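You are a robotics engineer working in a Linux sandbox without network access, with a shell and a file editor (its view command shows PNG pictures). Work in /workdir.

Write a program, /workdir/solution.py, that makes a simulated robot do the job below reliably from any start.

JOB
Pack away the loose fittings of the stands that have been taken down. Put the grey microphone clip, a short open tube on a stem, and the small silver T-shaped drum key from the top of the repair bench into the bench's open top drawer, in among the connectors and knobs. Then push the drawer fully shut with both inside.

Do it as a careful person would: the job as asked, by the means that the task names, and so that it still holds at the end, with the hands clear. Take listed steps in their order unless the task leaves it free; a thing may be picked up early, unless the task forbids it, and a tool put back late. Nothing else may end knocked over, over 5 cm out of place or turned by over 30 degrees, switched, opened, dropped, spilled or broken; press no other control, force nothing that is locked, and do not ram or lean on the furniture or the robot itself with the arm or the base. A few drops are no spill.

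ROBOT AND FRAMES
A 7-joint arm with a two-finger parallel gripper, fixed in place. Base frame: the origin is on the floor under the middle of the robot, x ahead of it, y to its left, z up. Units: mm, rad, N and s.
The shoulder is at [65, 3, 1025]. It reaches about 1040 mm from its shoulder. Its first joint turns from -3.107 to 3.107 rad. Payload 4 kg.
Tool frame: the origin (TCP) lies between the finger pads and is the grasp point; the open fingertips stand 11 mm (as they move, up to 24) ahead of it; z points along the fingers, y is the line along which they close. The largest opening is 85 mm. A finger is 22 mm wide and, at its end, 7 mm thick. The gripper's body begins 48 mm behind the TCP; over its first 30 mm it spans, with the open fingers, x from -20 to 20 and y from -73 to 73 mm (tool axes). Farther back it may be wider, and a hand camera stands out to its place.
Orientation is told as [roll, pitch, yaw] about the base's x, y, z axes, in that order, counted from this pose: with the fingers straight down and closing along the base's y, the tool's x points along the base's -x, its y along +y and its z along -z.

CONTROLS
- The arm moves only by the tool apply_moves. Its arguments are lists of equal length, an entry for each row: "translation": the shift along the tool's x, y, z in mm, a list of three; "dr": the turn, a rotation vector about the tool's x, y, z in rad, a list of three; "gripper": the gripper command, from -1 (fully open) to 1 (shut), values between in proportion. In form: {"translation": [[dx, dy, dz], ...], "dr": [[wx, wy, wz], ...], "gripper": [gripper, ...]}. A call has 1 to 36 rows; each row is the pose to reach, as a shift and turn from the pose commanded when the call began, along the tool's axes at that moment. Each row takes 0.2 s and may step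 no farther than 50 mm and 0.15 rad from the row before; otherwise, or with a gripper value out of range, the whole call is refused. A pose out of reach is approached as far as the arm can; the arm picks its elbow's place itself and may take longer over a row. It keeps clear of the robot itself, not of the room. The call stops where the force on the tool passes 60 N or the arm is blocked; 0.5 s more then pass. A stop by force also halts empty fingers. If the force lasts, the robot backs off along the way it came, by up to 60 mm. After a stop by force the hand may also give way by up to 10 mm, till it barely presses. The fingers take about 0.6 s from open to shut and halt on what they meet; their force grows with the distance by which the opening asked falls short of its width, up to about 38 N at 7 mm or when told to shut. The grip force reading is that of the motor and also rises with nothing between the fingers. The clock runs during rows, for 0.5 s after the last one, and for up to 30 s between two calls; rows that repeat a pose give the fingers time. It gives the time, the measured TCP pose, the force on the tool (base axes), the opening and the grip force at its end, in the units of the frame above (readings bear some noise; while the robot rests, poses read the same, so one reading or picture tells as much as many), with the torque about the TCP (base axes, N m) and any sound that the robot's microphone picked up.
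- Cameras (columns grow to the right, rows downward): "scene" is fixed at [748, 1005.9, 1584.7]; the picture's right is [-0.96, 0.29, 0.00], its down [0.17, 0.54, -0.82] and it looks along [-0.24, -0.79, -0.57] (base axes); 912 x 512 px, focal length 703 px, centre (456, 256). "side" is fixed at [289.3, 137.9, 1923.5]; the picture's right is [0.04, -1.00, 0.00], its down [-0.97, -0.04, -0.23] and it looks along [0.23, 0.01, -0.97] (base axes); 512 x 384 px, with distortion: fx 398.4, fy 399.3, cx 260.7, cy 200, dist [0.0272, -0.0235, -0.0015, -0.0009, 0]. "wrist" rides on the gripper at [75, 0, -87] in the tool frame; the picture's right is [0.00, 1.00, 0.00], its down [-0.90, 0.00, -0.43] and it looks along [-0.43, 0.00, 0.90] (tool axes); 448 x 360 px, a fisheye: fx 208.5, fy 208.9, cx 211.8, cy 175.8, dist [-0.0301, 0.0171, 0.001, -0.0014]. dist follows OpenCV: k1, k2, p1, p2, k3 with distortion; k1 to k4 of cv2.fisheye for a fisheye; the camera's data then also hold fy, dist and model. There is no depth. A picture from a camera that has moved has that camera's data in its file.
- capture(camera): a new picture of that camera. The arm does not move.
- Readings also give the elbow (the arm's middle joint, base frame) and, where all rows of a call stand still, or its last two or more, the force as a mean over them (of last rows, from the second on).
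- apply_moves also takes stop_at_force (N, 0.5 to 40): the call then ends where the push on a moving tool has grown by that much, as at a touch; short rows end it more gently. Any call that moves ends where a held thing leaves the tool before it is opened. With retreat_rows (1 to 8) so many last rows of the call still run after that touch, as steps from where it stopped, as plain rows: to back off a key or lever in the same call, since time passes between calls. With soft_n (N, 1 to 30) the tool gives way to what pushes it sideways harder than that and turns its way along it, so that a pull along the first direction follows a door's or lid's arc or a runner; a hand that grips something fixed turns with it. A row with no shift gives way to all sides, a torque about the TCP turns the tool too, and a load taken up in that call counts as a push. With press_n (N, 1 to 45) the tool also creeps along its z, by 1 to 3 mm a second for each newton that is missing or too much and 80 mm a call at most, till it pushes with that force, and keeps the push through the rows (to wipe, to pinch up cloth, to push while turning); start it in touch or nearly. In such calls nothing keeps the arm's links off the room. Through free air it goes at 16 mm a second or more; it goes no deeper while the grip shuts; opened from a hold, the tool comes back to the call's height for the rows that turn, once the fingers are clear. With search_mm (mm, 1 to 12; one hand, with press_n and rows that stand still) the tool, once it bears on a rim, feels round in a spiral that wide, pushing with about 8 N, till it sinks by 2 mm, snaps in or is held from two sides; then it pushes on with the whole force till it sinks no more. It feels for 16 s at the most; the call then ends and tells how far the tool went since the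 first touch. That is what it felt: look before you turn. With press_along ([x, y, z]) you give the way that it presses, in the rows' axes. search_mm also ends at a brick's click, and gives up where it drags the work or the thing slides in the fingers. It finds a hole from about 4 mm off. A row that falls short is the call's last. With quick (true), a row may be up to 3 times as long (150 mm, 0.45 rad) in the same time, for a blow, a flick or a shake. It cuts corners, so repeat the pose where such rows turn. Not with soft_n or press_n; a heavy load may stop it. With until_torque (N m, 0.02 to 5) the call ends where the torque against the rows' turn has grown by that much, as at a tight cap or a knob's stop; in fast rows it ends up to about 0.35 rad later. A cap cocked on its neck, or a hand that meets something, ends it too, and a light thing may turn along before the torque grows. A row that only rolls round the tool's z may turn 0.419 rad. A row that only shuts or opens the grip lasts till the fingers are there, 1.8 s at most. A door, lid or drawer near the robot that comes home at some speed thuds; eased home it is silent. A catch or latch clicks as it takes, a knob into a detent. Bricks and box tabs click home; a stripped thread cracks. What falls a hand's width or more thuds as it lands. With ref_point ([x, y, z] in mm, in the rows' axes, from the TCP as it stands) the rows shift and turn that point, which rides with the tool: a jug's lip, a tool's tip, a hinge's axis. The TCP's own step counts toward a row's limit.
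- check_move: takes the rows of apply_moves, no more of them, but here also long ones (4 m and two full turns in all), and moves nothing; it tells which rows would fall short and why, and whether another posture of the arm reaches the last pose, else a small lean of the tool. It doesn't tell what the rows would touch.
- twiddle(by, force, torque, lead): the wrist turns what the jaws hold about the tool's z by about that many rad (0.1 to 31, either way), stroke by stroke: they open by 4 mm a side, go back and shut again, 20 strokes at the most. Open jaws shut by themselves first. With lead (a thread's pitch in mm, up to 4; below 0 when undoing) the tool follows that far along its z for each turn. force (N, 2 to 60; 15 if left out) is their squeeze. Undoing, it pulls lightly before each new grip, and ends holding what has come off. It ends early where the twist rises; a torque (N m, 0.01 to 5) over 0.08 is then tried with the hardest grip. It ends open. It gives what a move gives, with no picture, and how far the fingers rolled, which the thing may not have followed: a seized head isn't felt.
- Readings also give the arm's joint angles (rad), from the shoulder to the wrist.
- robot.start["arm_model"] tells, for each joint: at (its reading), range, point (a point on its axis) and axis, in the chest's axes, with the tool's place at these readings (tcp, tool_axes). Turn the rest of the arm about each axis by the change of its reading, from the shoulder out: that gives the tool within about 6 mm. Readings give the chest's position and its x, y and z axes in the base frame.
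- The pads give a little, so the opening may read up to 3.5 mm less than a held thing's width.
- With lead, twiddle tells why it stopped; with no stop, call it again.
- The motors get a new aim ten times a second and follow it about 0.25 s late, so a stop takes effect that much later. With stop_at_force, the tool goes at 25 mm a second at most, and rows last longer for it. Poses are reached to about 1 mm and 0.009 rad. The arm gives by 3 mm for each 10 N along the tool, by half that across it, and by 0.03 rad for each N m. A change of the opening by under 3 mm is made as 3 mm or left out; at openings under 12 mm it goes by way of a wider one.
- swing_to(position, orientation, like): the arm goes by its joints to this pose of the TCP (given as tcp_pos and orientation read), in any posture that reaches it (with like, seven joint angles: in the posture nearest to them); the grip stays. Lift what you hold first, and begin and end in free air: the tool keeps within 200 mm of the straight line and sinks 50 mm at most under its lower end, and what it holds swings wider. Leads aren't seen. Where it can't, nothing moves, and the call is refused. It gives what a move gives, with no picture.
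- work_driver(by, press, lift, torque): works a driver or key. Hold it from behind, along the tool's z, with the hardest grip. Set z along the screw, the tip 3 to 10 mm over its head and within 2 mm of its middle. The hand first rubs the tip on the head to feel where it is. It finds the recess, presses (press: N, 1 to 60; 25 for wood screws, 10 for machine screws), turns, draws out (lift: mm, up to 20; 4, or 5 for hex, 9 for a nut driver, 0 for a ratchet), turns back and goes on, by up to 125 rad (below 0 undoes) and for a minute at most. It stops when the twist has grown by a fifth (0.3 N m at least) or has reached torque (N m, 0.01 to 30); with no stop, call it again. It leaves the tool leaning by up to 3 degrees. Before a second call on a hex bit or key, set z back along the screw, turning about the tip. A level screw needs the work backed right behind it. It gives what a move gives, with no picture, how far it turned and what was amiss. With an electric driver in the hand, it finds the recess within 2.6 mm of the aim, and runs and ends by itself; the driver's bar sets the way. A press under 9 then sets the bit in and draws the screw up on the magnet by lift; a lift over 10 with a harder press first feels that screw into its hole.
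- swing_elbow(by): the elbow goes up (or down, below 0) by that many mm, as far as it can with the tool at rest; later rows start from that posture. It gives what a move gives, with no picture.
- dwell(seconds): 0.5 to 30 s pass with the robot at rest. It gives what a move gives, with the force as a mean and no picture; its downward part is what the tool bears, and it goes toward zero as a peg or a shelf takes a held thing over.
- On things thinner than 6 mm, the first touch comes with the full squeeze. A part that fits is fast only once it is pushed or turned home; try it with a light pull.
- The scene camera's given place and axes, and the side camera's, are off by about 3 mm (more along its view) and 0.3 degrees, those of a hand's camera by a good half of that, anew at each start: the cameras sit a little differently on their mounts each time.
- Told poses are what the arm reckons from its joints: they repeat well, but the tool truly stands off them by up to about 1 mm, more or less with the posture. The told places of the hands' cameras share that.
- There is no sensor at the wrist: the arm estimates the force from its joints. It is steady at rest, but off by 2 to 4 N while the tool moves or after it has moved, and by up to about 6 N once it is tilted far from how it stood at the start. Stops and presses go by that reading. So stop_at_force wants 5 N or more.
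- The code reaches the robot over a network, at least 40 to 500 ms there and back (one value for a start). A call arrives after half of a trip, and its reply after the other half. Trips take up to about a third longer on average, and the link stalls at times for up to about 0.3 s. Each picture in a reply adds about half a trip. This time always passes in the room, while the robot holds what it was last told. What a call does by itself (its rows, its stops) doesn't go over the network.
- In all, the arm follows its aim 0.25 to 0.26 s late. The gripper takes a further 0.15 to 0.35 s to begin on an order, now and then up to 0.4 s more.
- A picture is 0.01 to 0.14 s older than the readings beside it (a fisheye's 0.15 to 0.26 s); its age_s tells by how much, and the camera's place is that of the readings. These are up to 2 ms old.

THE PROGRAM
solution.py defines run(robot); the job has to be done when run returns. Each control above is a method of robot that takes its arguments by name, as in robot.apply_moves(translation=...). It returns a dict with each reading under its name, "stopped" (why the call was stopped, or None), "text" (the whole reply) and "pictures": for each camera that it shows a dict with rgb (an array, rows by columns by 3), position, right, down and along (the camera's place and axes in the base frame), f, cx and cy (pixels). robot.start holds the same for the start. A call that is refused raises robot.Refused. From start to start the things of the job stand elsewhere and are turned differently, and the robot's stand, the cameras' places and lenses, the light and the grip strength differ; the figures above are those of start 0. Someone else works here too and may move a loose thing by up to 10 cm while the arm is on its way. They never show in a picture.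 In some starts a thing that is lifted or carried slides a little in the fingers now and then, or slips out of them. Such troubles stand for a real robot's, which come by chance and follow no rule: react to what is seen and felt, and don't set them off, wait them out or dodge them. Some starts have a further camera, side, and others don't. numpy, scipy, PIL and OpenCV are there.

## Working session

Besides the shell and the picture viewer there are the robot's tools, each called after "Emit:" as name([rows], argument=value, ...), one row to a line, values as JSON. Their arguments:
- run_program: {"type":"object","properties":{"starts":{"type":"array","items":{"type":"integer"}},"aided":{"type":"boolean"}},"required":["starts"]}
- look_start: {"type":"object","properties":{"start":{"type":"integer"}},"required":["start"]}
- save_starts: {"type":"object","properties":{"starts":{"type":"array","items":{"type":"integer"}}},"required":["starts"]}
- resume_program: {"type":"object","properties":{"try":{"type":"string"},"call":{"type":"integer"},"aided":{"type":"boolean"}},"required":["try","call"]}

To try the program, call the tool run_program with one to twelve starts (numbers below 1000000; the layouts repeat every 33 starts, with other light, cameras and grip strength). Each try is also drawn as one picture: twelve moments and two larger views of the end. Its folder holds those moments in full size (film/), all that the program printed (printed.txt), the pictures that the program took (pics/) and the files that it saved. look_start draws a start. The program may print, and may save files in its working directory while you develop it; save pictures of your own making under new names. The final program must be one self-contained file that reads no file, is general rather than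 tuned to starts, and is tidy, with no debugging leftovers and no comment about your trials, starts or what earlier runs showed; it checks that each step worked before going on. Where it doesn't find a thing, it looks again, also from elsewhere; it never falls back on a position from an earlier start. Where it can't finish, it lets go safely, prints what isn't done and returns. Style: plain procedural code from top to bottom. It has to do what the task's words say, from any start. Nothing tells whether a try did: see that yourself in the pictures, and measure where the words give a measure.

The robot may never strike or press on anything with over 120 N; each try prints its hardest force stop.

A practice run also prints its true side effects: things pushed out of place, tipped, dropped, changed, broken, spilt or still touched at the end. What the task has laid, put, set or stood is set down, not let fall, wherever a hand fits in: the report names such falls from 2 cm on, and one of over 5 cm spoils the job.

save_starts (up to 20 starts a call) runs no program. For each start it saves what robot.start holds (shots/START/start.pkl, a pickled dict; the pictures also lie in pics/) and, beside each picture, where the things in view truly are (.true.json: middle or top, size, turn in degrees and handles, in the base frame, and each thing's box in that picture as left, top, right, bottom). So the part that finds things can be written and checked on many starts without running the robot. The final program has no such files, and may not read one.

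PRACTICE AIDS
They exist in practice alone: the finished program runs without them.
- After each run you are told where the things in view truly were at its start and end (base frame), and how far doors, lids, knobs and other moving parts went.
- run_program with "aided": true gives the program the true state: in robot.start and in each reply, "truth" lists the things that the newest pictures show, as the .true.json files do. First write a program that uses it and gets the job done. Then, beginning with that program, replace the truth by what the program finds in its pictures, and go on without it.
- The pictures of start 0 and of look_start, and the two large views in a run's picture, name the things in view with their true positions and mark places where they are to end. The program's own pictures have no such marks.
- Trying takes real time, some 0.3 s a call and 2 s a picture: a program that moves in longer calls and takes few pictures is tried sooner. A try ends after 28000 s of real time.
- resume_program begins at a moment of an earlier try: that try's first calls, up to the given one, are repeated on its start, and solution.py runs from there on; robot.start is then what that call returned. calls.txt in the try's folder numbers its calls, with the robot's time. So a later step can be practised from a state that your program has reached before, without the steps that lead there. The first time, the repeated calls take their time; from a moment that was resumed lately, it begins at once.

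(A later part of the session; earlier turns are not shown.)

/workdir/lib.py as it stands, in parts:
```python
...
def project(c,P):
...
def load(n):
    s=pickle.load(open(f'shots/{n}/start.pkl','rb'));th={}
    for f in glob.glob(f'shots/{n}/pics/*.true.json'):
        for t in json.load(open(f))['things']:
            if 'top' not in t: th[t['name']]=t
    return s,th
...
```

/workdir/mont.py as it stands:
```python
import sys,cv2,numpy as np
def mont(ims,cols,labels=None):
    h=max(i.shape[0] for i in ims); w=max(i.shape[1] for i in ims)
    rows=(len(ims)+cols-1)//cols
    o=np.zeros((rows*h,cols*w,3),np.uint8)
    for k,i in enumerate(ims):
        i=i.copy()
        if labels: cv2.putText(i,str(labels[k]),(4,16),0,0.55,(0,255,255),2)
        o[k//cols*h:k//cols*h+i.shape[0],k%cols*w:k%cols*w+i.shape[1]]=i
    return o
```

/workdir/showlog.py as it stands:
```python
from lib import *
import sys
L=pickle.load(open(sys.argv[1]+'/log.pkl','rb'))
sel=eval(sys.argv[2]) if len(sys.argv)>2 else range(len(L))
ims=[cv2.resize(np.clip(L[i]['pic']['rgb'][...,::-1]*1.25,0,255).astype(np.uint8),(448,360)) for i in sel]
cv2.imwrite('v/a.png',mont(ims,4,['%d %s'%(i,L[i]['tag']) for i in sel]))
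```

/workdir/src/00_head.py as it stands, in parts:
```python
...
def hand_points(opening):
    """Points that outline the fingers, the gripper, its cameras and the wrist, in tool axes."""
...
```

Emit:
run_program(starts=[3303,6606,9910,1335,2669,5284], aided=true)

```text
start 3303: the program ran to its end; ended at 109 s after 57 calls; force stops 0; side effects: none; picture: runs/008_start3303/film.png
truly, at the start (base frame, mm): microphone clip middle [634.0, 238.0, 931.0], turned -152.0 degrees; top bench drawer top [550.0, 380.0, 724.0], turned -90.0 degrees; drum key middle [751.0, 356.0, 905.0], turned 22.0 degrees; top bench drawer middle [483.0, 380.0, 758.0], slid to 250.0 (shut 0.0, open 400.0); ceramic fuse middle [635.0, 334.0, 903.0], turned -79.0 degrees; ceramic fuse middle [646.0, 302.0, 903.0], turned -89.0 degrees; ceramic fuse middle [645.0, 355.0, 903.0], turned 76.0 degrees; ceramic fuse middle [636.0, 389.0, 903.0], turned 90.0 degrees; spare knob middle [395.0, 250.0, 732.0], turned -28.0 degrees; spare knob middle [395.0, 215.0, 732.0], turned -175.0 degrees; spare knob middle [350.0, 250.0, 732.0], turned -113.0 degrees; spare knob middle [395.0, 285.0, 732.0], turned 179.0 degrees; spare knob middle [350.0, 215.0, 732.0], turned 125.0 degrees; spare knob middle [350.0, 285.0, 732.0], turned 35.0 degrees; spare knob middle [440.0, 250.0, 732.0], turned 179.0 degrees; spare knob middle [440.0, 215.0, 732.0], turned 97.0 degrees
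truly, at the end (base frame, mm): microphone clip middle [653.0, 480.0, 755.0], turned -180.0 degrees; drum key middle [673.0, 336.0, 729.0], turned 74.0 degrees; top bench drawer middle [733.0, 380.0, 758.0], slid to -0.0 (shut 0.0, open 400.0); ceramic fuse middle [636.0, 389.0, 903.0], turned 90.0 degrees; ceramic fuse middle [635.0, 334.0, 903.0], turned -79.0 degrees; ceramic fuse middle [645.0, 355.0, 903.0], turned 76.0 degrees; ceramic fuse middle [646.0, 302.0, 903.0], turned -89.0 degrees; fuse checker power button middle [658.0, 500.0, 927.0], slid to -0.0 (shut 0.0, open 2.0); fuse checker middle [690.0, 480.0, 914.0], turned -90.0 degrees; pliers middle [582.0, 600.0, 908.0], turned -100.0 degrees; cable connector middle [616.0, 378.0, 733.0], turned 6.0 degrees; spare knob middle [600.0, 320.0, 733.0], turned 102.0 degrees; cable connector middle [616.0, 418.0, 733.0], turned 6.0 degrees; spare knob middle [600.0, 285.0, 733.0], turned 35.0 degrees; cable connector middle [616.0, 458.0, 733.0], turned 7.0 degrees; bench rag middle [719.0, 219.0, 902.0], its own corners [[673.0, 167.0, 901.0], [677.0, 165.0, 902.0], [678.0, 168.0, 903.0], [674.0, 169.0, 905.0]], 27% lying open
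truly, parts that move: top bench drawer slides from 0 (shut) to 400 (open) mm: 250 at the start, -0 to 250 on the way, -0 at the end; fuse checker power button slides from 0 (shut) to 2 (open) mm: -0 at the start, -0 to -0 on the way, -0 at the end; label printer print button slides from 0 (shut) to 2 (open) mm: -0 at the start, -0 to -0 on the way, -0 at the end; label printer power button slides from 0 (shut) to 2 (open) mm: -0 at the start, -0 to -0 on the way, -0 at the end; label printer lid turns from 0 (shut) to 100 (open) degrees: -0 at the start, -0 to -0 on the way, -0 at the end; valve tester power switch turns from 0 (shut) to 24 (open) degrees: -0 at the start, -0 to -0 on the way, -0 at the end

start 6606: the program ran to its end; ended at 114 s after 54 calls; force stops 0; side effects: none; picture: runs/008_start6606/film.png
truly, at the start (base frame, mm): microphone clip middle [502.0, 291.0, 931.0], turned 93.0 degrees; top bench drawer top [400.0, 530.0, 724.0], turned -90.0 degrees; drum key middle [614.0, 521.0, 905.0], turned -12.0 degrees; top bench drawer middle [333.0, 530.0, 758.0], slid to 250.0 (shut 0.0, open 400.0); microwave door middle [646.0, -34.0, 993.0], turned to 0.0 degrees (shut 0.0, open 100.0); microwave power dial middle [618.0, -263.0, 1046.0], turned to 180.0 degrees (shut 0.0, open 180.0); microwave timer dial middle [618.0, -263.0, 949.0], turned to -0.0 degrees (shut 0.0, open 300.0)
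truly, at the end (base frame, mm): microphone clip middle [501.0, 588.0, 755.0], turned 30.0 degrees; drum key middle [618.0, 528.0, 905.0], turned -28.0 degrees; top bench drawer middle [583.0, 530.0, 758.0], slid to -0.0 (shut 0.0, open 400.0); ceramic fuse middle [486.0, 539.0, 903.0], turned 90.0 degrees; ceramic fuse middle [485.0, 484.0, 903.0], turned -79.0 degrees; ceramic fuse middle [495.0, 505.0, 903.0], turned 76.0 degrees; ceramic fuse middle [496.0, 452.0, 903.0], turned -89.0 degrees; fuse checker power button middle [508.0, 650.0, 927.0], slid to -0.0 (shut 0.0, open 2.0); fuse checker middle [540.0, 630.0, 914.0], turned -90.0 degrees; pliers middle [432.0, 750.0, 908.0], turned -100.0 degrees; cable connector middle [466.0, 528.0, 733.0], turned 6.0 degrees; spare knob middle [450.0, 470.0, 733.0], turned 102.0 degrees; cable connector middle [466.0, 568.0, 733.0], turned 6.0 degrees; cable connector middle [466.0, 608.0, 733.0], turned 7.0 degrees; spare knob middle [450.0, 435.0, 733.0], turned 35.0 degrees; bench rag middle [569.0, 369.0, 902.0], its own corners [[523.0, 317.0, 901.0], [527.0, 315.0, 902.0], [528.0, 318.0, 903.0], [524.0, 319.0, 905.0]], 27% lying open
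truly, parts that move: top bench drawer slides from 0 (shut) to 400 (open) mm: 250 at the start, -0 to 250 on the way, -0 at the end; microwave door turns from 0 (shut) to 100 (open) degrees: 0 at the start, 0 to 0 on the way, 0 at the end; microwave power dial turns from 0 (shut) to 180 (open) degrees: 180 at the start, 180 to 180 on the way, 180 at the end; microwave timer dial turns from 0 (shut) to 300 (open) degrees: -0 at the start, -0 to -0 on the way, -0 at the end; fuse checker power button slides from 0 (shut) to 2 (open) mm: -0 at the start, -0 to -0 on the way, -0 at the end; label printer print button slides from 0 (shut) to 2 (open) mm: -0 at the start, -0 to -0 on the way, -0 at the end; label printer power button slides from 0 (shut) to 2 (open) mm: -0 at the start, -0 to -0 on the way, -0 at the end; label printer lid turns from 0 (shut) to 100 (open) degrees: -0 at the start, -0 to -0 on the way, -0 at the end
LOST drum key

start 9910: the program ran to its end; ended at 121 s after 58 calls; force stops 0; side effects: none; picture: runs/008_start9910/film.png
truly, at the start (base frame, mm): microphone clip middle [279.0, 615.0, 931.0], turned 113.0 degrees; top bench drawer top [226.0, 622.0, 724.0], turned -45.0 degrees; drum key middle [208.0, 642.0, 905.0], turned -57.0 degrees; top bench drawer middle [179.0, 575.0, 758.0], slid to 250.0 (shut 0.0, open 400.0); cable connector middle [98.0, 490.0, 733.0], turned 51.0 degrees; cable connector middle [69.0, 519.0, 733.0], turned 51.0 degrees; spare knob middle [127.0, 438.0, 732.0], turned 147.0 degrees; cable connector middle [41.0, 547.0, 733.0], turned 52.0 degrees; spare knob middle [152.0, 414.0, 732.0], turned 80.0 degrees; cable connector middle [9.0, 579.0, 733.0], turned 41.0 degrees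; spare knob middle [177.0, 389.0, 732.0], turned -68.0 degrees; spare knob middle [159.0, 470.0, 732.0], turned -114.0 degrees; cable connector middle [-15.0, 604.0, 733.0], turned 52.0 degrees; spare knob middle [184.0, 445.0, 732.0], turned -136.0 degrees; spare knob middle [202.0, 364.0, 732.0], turned 170.0 degrees; spare knob middle [209.0, 421.0, 732.0], turned 17.0 degrees
truly, at the end (base frame, mm): microphone clip middle [413.0, 603.0, 755.0], turned 45.0 degrees; drum key middle [326.0, 680.0, 729.0], turned 15.0 degrees; top bench drawer middle [356.0, 752.0, 758.0], slid to -0.0 (shut 0.0, open 400.0); ceramic fuse middle [281.0, 689.0, 903.0], turned 135.0 degrees; ceramic fuse middle [319.0, 650.0, 903.0], turned -34.0 degrees; ceramic fuse middle [311.0, 672.0, 903.0], turned 121.0 degrees; ceramic fuse middle [350.0, 635.0, 903.0], turned -44.0 degrees; fuse checker power button middle [218.0, 783.0, 927.0], slid to -0.0 (shut 0.0, open 2.0); fuse checker middle [255.0, 792.0, 914.0], turned -45.0 degrees; pliers middle [93.0, 801.0, 908.0], turned -55.0 degrees; cable connector middle [275.0, 667.0, 733.0], turned 51.0 degrees; spare knob middle [304.0, 615.0, 733.0], turned 147.0 degrees; cable connector middle [246.0, 695.0, 733.0], turned 51.0 degrees; cable connector middle [218.0, 724.0, 733.0], turned 52.0 degrees; spare knob middle [329.0, 590.0, 733.0], turned 80.0 degrees; bench rag middle [460.0, 628.0, 902.0], its own corners [[464.0, 559.0, 901.0], [468.0, 560.0, 902.0], [466.0, 563.0, 903.0], [463.0, 561.0, 905.0]], 27% lying open
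truly, parts that move: top bench drawer slides from 0 (shut) to 400 (open) mm: 250 at the start, -0 to 250 on the way, -0 at the end; fuse checker power button slides from 0 (shut) to 2 (open) mm: -0 at the start, -0 to -0 on the way, -0 at the end

start 1335: the program ran to its end; ended at 127 s after 57 calls; force stops 0; side effects: none; picture: runs/008_start1335/film.png
truly, at the start (base frame, mm): microphone clip middle [566.0, 554.0, 931.0], turned 85.0 degrees; top bench drawer top [350.0, 580.0, 724.0], turned -90.0 degrees; drum key middle [394.0, 451.0, 905.0], turned 150.0 degrees; top bench drawer middle [283.0, 580.0, 758.0], slid to 250.0 (shut 0.0, open 400.0); bench rag middle [519.0, 419.0, 902.0], its own corners [[473.0, 367.0, 901.0], [477.0, 365.0, 902.0], [478.0, 368.0, 903.0], [474.0, 369.0, 905.0]], 27% lying open; ceramic fuse middle [446.0, 502.0, 903.0], turned -89.0 degrees; ceramic fuse middle [435.0, 534.0, 903.0], turned -79.0 degrees; ceramic fuse middle [445.0, 555.0, 903.0], turned 76.0 degrees; ceramic fuse middle [436.0, 589.0, 903.0], turned 90.0 degrees; microwave door middle [596.0, 16.0, 993.0], turned to 0.0 degrees (shut 0.0, open 100.0); label printer print button middle [680.0, 465.0, 973.0], slid to -0.0 (shut 0.0, open 2.0)
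truly, at the end (base frame, mm): microphone clip middle [468.0, 430.0, 755.0], turned 15.0 degrees; drum key middle [467.0, 531.0, 729.0], turned 90.0 degrees; top bench drawer middle [533.0, 580.0, 758.0], slid to -0.0 (shut 0.0, open 400.0); ceramic fuse middle [436.0, 589.0, 903.0], turned 90.0 degrees; ceramic fuse middle [435.0, 534.0, 903.0], turned -79.0 degrees; ceramic fuse middle [445.0, 555.0, 903.0], turned 76.0 degrees; ceramic fuse middle [446.0, 502.0, 903.0], turned -89.0 degrees; fuse checker power button middle [458.0, 700.0, 927.0], slid to -0.0 (shut 0.0, open 2.0); fuse checker middle [490.0, 680.0, 914.0], turned -90.0 degrees; pliers middle [382.0, 800.0, 908.0], turned -100.0 degrees; cable connector middle [416.0, 578.0, 733.0], turned 6.0 degrees; spare knob middle [400.0, 520.0, 733.0], turned 102.0 degrees; cable connector middle [416.0, 618.0, 733.0], turned 6.0 degrees; cable connector middle [416.0, 658.0, 733.0], turned 7.0 degrees; spare knob middle [400.0, 485.0, 733.0], turned 35.0 degrees; bench rag middle [519.0, 419.0, 902.0], its own corners [[473.0, 367.0, 901.0], [477.0, 365.0, 902.0], [478.0, 368.0, 903.0], [474.0, 369.0, 905.0]], 27% lying open
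truly, parts that move: top bench drawer slides from 0 (shut) to 400 (open) mm: 250 at the start, -0 to 250 on the way, -0 at the end; microwave door turns from 0 (shut) to 100 (open) degrees: 0 at the start, 0 to 0 on the way, 0 at the end; label printer print button slides from 0 (shut) to 2 (open) mm: -0 at the start, -0 to -0 on the way, -0 at the end; fuse checker power button slides from 0 (shut) to 2 (open) mm: -0 at the start, -0 to -0 on the way, -0 at the end; label printer power button slides from 0 (shut) to 2 (open) mm: -0 at the start, -0 to -0 on the way, -0 at the end; label printer lid turns from 0 (shut) to 100 (open) degrees: -0 at the start, -0 to -0 on the way, -0 at the end; valve tester power switch turns from 0 (shut) to 24 (open) degrees: -0 at the start, -0 to -0 on the way, -0 at the end

start 2669: the program ran to its end; ended at 104 s after 57 calls; force stops 0; side effects: none; picture: runs/008_start2669/film.png
truly, at the start (base frame, mm): microphone clip middle [496.0, -77.0, 931.0], turned -133.0 degrees; drum key middle [715.0, -132.0, 905.0], turned 88.0 degrees; top bench drawer middle [540.0, 68.0, 758.0], slid to 250.0 (shut 0.0, open 400.0); spare knob middle [403.0, 120.0, 732.0], turned 57.0 degrees; spare knob middle [378.0, 96.0, 732.0], turned -10.0 degrees; spare knob middle [354.0, 71.0, 732.0], turned -158.0 degrees; cable connector middle [455.0, 150.0, 733.0], turned -39.0 degrees
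truly, at the end (base frame, mm): microphone clip middle [727.0, 19.0, 755.0], turned 165.0 degrees; drum key middle [635.0, -93.0, 729.0], turned 45.0 degrees; top bench drawer middle [717.0, -108.0, 758.0], slid to -0.0 (shut 0.0, open 400.0); ceramic fuse middle [654.0, -33.0, 903.0], turned 45.0 degrees; ceramic fuse middle [615.0, -71.0, 903.0], turned -124.0 degrees; ceramic fuse middle [637.0, -64.0, 903.0], turned 31.0 degrees; ceramic fuse middle [599.0, -102.0, 903.0], turned -134.0 degrees; fuse checker power button middle [748.0, 30.0, 927.0], slid to -0.0 (shut 0.0, open 2.0); fuse checker middle [757.0, -7.0, 914.0], turned -135.0 degrees; pliers middle [766.0, 155.0, 908.0], turned -145.0 degrees; cable connector middle [632.0, -27.0, 733.0], turned -39.0 degrees; spare knob middle [580.0, -56.0, 733.0], turned 57.0 degrees; cable connector middle [660.0, 2.0, 733.0], turned -39.0 degrees; spare knob middle [555.0, -81.0, 733.0], turned -10.0 degrees; cable connector middle [688.0, 30.0, 733.0], turned -38.0 degrees; bench rag middle [593.0, -212.0, 902.0], its own corners [[523.0, -217.0, 901.0], [525.0, -221.0, 902.0], [528.0, -219.0, 903.0], [526.0, -216.0, 905.0]], 27% lying open
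truly, parts that move: top bench drawer slides from 0 (shut) to 400 (open) mm: 250 at the start, -0 to 250 on the way, -0 at the end; fuse checker power button slides from 0 (shut) to 2 (open) mm: -0 at the start, -0 to -0 on the way, -0 at the end; label printer power button slides from 0 (shut) to 2 (open) mm: -0 at the start, -0 to -0 on the way, -0 at the end; label printer print button slides from 0 (shut) to 2 (open) mm: -0 at the start, -0 to -0 on the way, -0 at the end; label printer lid turns from 0 (shut) to 100 (open) degrees: -0 at the start, -0 to -0 on the way, -0 at the end; valve tester power switch turns from 0 (shut) to 24 (open) degrees: -0 at the start, -0 to -0 on the way, -0 at the end

start 5284: the program ran to its end; ended at 116 s after 58 calls; force stops 0; side effects: none; picture: runs/008_start5284/film.png
truly, at the start (base frame, mm): microphone clip middle [646.0, 99.0, 931.0], turned -57.0 degrees; top bench drawer top [650.0, 280.0, 724.0], turned -90.0 degrees; drum key middle [654.0, 300.0, 905.0], turned 57.0 degrees; top bench drawer middle [583.0, 280.0, 758.0], slid to 250.0 (shut 0.0, open 400.0); spare knob middle [450.0, 115.0, 732.0], turned 125.0 degrees; spare knob middle [495.0, 115.0, 732.0], turned -175.0 degrees; spare knob middle [540.0, 115.0, 732.0], turned 97.0 degrees
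truly, at the end (base frame, mm): microphone clip middle [751.0, 380.0, 755.0], turned -119.0 degrees; drum key middle [760.0, 251.0, 729.0], turned -30.0 degrees; top bench drawer middle [833.0, 280.0, 758.0], slid to -0.0 (shut 0.0, open 400.0); ceramic fuse middle [736.0, 289.0, 903.0], turned 90.0 degrees; ceramic fuse middle [735.0, 234.0, 903.0], turned -79.0 degrees; ceramic fuse middle [745.0, 255.0, 903.0], turned 76.0 degrees; ceramic fuse middle [746.0, 202.0, 903.0], turned -89.0 degrees; fuse checker power button middle [758.0, 400.0, 927.0], slid to -0.0 (shut 0.0, open 2.0); fuse checker middle [790.0, 380.0, 914.0], turned -90.0 degrees; pliers middle [682.0, 500.0, 908.0], turned -100.0 degrees; cable connector middle [716.0, 278.0, 733.0], turned 6.0 degrees; spare knob middle [700.0, 220.0, 733.0], turned 102.0 degrees; cable connector middle [716.0, 318.0, 733.0], turned 6.0 degrees; cable connector middle [716.0, 358.0, 733.0], turned 7.0 degrees; spare knob middle [700.0, 185.0, 733.0], turned 35.0 degrees; bench rag middle [819.0, 119.0, 902.0], its own corners [[773.0, 67.0, 901.0], [777.0, 65.0, 902.0], [778.0, 68.0, 903.0], [774.0, 69.0, 905.0]], 27% lying open
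truly, parts that move: top bench drawer slides from 0 (shut) to 400 (open) mm: 250 at the start, -0 to 250 on the way, -0 at the end; fuse checker power button slides from 0 (shut) to 2 (open) mm: -0 at the start, -0 to -0 on the way, -0 at the end
```

```bash
cd /workdir && grep -A12 "^drum key" runs/008_start6606/out.txt | cut -c1-330; for r in runs/008*; do echo $r; grep -E "^(shut|lift|hover|touch|pushend) " $r/out.txt | cut -c1-110; done | head -0; python3 showlog.py runs/008_start6606 'range(8,16)'; ls runs/008_start6606; sed -n 30,45p runs/008_start6606/calls.txt | cut -c1-250
```

```text
drum key {'rest': 'key lying', 'at': array([244.,  -9., 900.]), 'yaw': np.float64(-0.20943951023931956)} {'local': array([ 18. , -19.6,  27.7,   1.6,   0.3]), 'width': 10, 'opening': 34, 'score': np.float64(9.00267513158741), 'goal': {'rest': 'key lying', 'at': array([-124.,  -35.,  724.]), 'yaw': np.float64(0.5235987755982988)}
standoff   t65.6 [ 253.7  -54.6 1000.1] [78. 18.] F [-1.4, -1.1, 1.0] w 85.3 g 0.0 q [ 0.5  1.  -0.3  0.4  0.1  1.5  0.7] []
near       t67.9 [255.6 -39.3 951.1] [78. 18.] F [-0.8, -0.9, 1.2] w 34.1 g 0.1 q [ 0.6  1.1 -0.3  0.5  0.1  1.3  0.7] []
nearer     t69.7 [256.7 -32.9 930.2] [78. 18.] F [-0.2, 0.0, 1.1] w 34.1 g 0.1 q [ 0.6  1.1 -0.3  0.5  0.1  1.3  0.7] []
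down       t70.9 [257.9 -32.5 928.8] [78. 18.] F [-0.4, -0.7, 1.5] w 34.1 g 0.0 q [ 0.6  1.1 -0.3  0.5  0.1  1.3  0.7] []
shut       t73.3 [258.1 -32.4 930.3] [78. 18.] F [-0.8, -1.1, 4.0] w 0.0 g 32.3 q [ 0.6  1.1 -0.3  0.5  0.1  1.3  0.7] []
lift       t74.4 [257.3 -32.1 952.9] [78. 18.] F [0.4, 0.2, 1.7] w 0.0 g 32.5 q [ 0.6  1.1 -0.3  0.5  0.1  1.4  0.7] ['stopped in row 3: the held thing left the tool; the commanded pose is now the measured one']
[{'name': 'drum key', 'centre': [618.0, 528.0, 905.0], 'size': [46.0, 42.0, 10.0], 'yaw': -28.0, 'tilt': 7, 'foot_top_z': [898.0, 912.0]}]
hover      t79.7 [-98.7 -43.6 786.2] [120.  18.] F [-0.5, -1.2, 1.1] w 0.0 g 33.1 q [ 0.7  0.8 -0.5  1.7  0.2  0.5  0.9] []
[{'name': 'drum key', 'centre': [618.0, 528.0, 905.0], 'size': [46.0, 42.0, 10.0], 'yaw': -28.0, 'tilt': 7, 'foot_top_z': [898.0, 912.0]}]
push0      t93.0 [-308.1   -0.3  794.8] [ 0. 35.] F [0.1, -1.2, 1.6] w 0.0 g 30.9 q [ 1.9  0.9 -0.1  1.4  0.7  1.1 -2.3] []
push       t95.6 [-280.8    0.1  794.4] [ 0. 35.] F [-3.4, 0.9, 0.4] w 0.0 g 33.2 q [ 1.8  0.9 -0.   1.5  0.7  1.1 -2.3] []
push       t106.2 [-59.4  -0.4 794.8] [-0. 35.] F [-3.2, -0.7, 1.3] w 0.0 g 32.9 q [ 1.5  0.9  0.   1.5  0.8  0.8 -2.1] []
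calls.txt
film
film.png
log.pkl
out.txt
pics
printed.txt
solution.py
start.pkl
30 65.8 s capture
31 67.9 s apply_moves
32 69.7 s apply_moves
33 70.9 s apply_moves
34 71.1 s capture
35 73.3 s apply_moves
36 74.4 s apply_moves
37 74.5 s capture
38 79.7 s apply_moves
39 79.8 s capture
40 80.1 s capture
41 82.9 s apply_moves
42 88.0 s apply_moves
43 88.2 s capture
44 90.0 s apply_moves
45 93.0 s apply_moves
```

View /workdir/v/a.png

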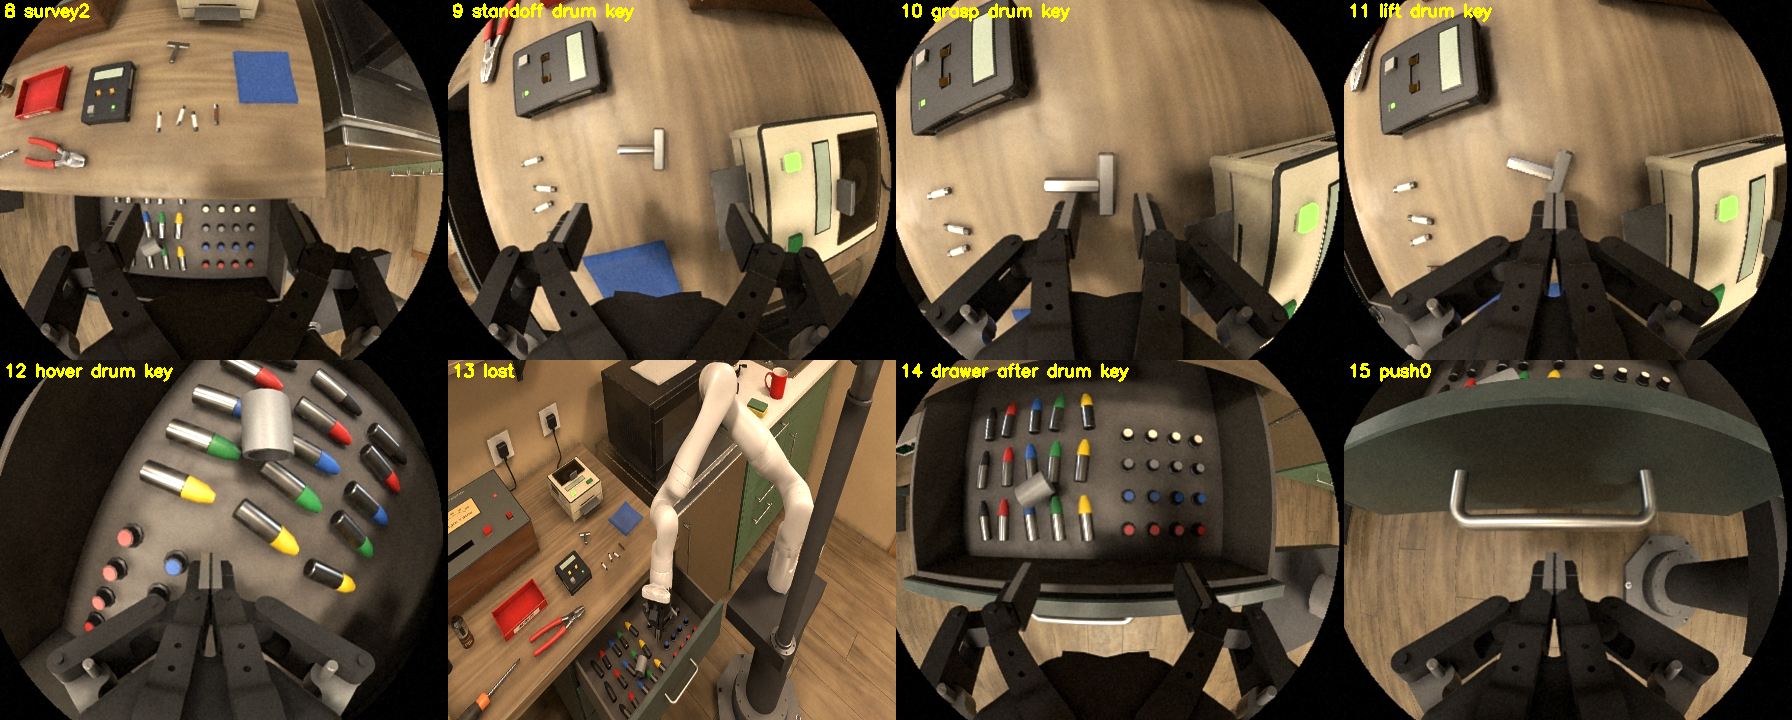

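```bash
cd /workdir && grep -h "^drum key\|^microphone" runs/008*/out.txt | sed -E 's/.*(local.: array\([^)]*\), .width.: [0-9]+).*/\1/' ; python3 - <<'E'
from lib import *
ns=[100,201,302,403,504,605,706,807,908,1009,1110,1211]
ims=[cv2.resize(load(n)[0]['pictures']['scene']['rgb'][...,::-1],(608,341),interpolation=cv2.INTER_AREA) for n in ns]
cv2.imwrite('v/a.png',mont(ims,3,ns))
E
```

```text
local': array([-0. ,  3.5, 53. , -1.6,  0.4]), 'width': 32
local': array([18. ,  0. , 23.4,  0. ,  0. ]), 'width': 42
local': array([ 0. ,  0. , 50.5,  1.6,  0. ]), 'width': 32
local': array([18. , 17. , 25.5, -1.6,  0. ]), 'width': 10
local': array([ 0. ,  0. , 50.5,  1.6,  0. ]), 'width': 32
local': array([15.2,  0. , 25.9,  0. ,  0.4]), 'width': 42
local': array([ 0. ,  0. , 50.5,  1.6,  0. ]), 'width': 32
local': array([-3. ,  0. , 25.5,  0. ,  0. ]), 'width': 10
local': array([ 0. ,  0. , 50.5,  1.6,  0. ]), 'width': 32
local': array([ 18. , -19.6,  27.7,   1.6,   0.3]), 'width': 10
local': array([-0. ,  1.2, 52.1, -1.6,  0.2]), 'width': 32
local': array([-3. ,  0. , 25.5,  0. ,  0. ]), 'width': 10
```

View /workdir/v/a.png

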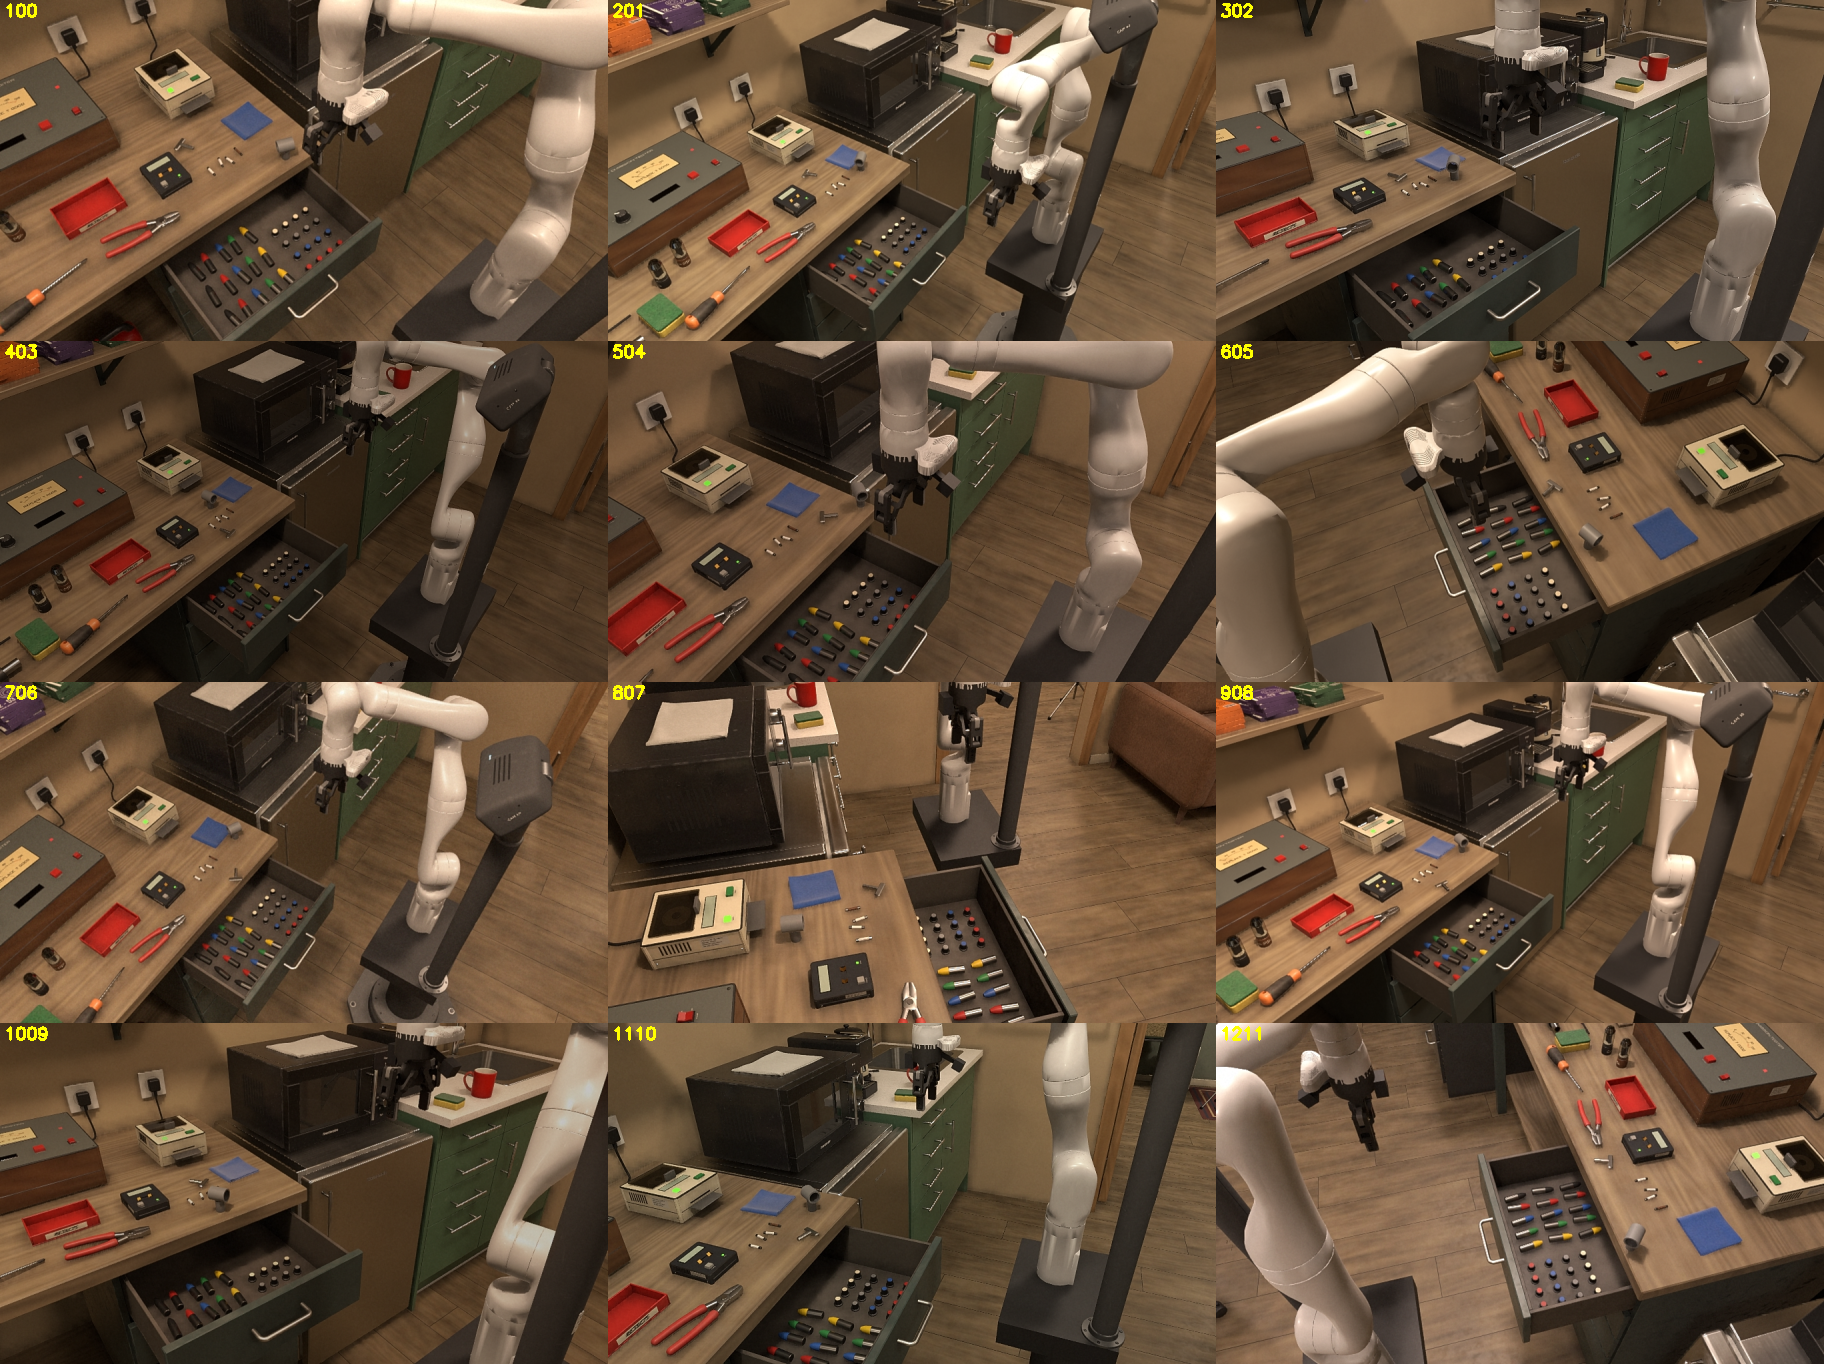

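```bash
cd /workdir && python3 - <<'E'
from lib import *
s,th=load(100)
for k,p in s['pictures'].items(): print(k,{a:(b if a!='rgb' else (b.shape,b.dtype)) for a,b in p.items()})
print([k for k in s])
exec(open('src/00_head.py').read())
L=pickle.load(open('runs/008_start6606/log.pkl','rb'))
ims=[]
for i in (9,10,12,3):
    e=L[i];p=e['pic'];im=cv2.resize(np.clip(p['rgb'][...,::-1]*1.0/255,0,1)**0.6*255,None,fx=2,fy=2,interpolation=cv2.INTER_CUBIC).clip(0,255).astype(np.uint8)
    ax=Rotation.from_euler("xyz", e['now']["orientation"]).as_matrix() @ np.diag([-1.0, 1, -1])
    P=hand_points(e['now']['width']);P=P[P[:,2]>-100];P=P[P[:,0]<55]
    q=project(p,P@ax.T+e['now']['tcp_pos'])
    for x,y in q: cv2.circle(im,(int(x*2+.5),int(y*2+.5)),1,(0,255,0),-1)
    ims.append(im)
cv2.imwrite('v/a.png',mont(ims,2))
E
```

```text
scene {'position': array([   2.8,  633.4, 1786.2]), 'right': array([-0.657 , -0.7539,  0.    ]), 'down': array([-0.5878,  0.5122, -0.6262]), 'along': array([ 0.4721, -0.4114, -0.7797]), 'f': 699.0, 'cx': 456.0, 'cy': 256.0, 'age_s': 0.099, 'rgb': ((512, 912, 3), dtype('uint8'))}
wrist {'position': array([ 341.3,  196.6, 1205.5]), 'right': array([ 1.1e-03,  1.0e+00, -4.0e-04]), 'down': array([ 9.030e-01, -9.000e-04,  4.298e-01]), 'along': array([ 4.298e-01, -9.000e-04, -9.030e-01]), 'f': 208.5, 'cx': 211.8, 'cy': 175.8, 'fy': 208.9, 'dist': array([-0.0301,  0.0171,  0.001 , -0.0014]), 'model': 'fisheye', 'age_s': 0.219, 'rgb': ((360, 448, 3), dtype('uint8'))}
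side {'position': array([ 745.5,  525.2, 1894.3]), 'right': array([-0.7184,  0.6956,  0.    ]), 'down': array([ 0.646 ,  0.6672, -0.3708]), 'along': array([-0.258 , -0.2664, -0.9287]), 'f': 447.8, 'cx': 260.7, 'cy': 200.0, 'fy': 448.8, 'dist': array([ 0.0272, -0.0235, -0.0015, -0.0009,  0.    ]), 'model': 'radial', 'age_s': 0.09, 'rgb': ((384, 512, 3), dtype('uint8'))}
['stopped', 'text', 't', 'tcp_pos', 'orientation', 'contact_force', 'wrist_torque', 'width', 'grasp_force', 'joint angles', 'elbow', 'chest position', 'chest axes', 'pictures', 'arm_model']
```

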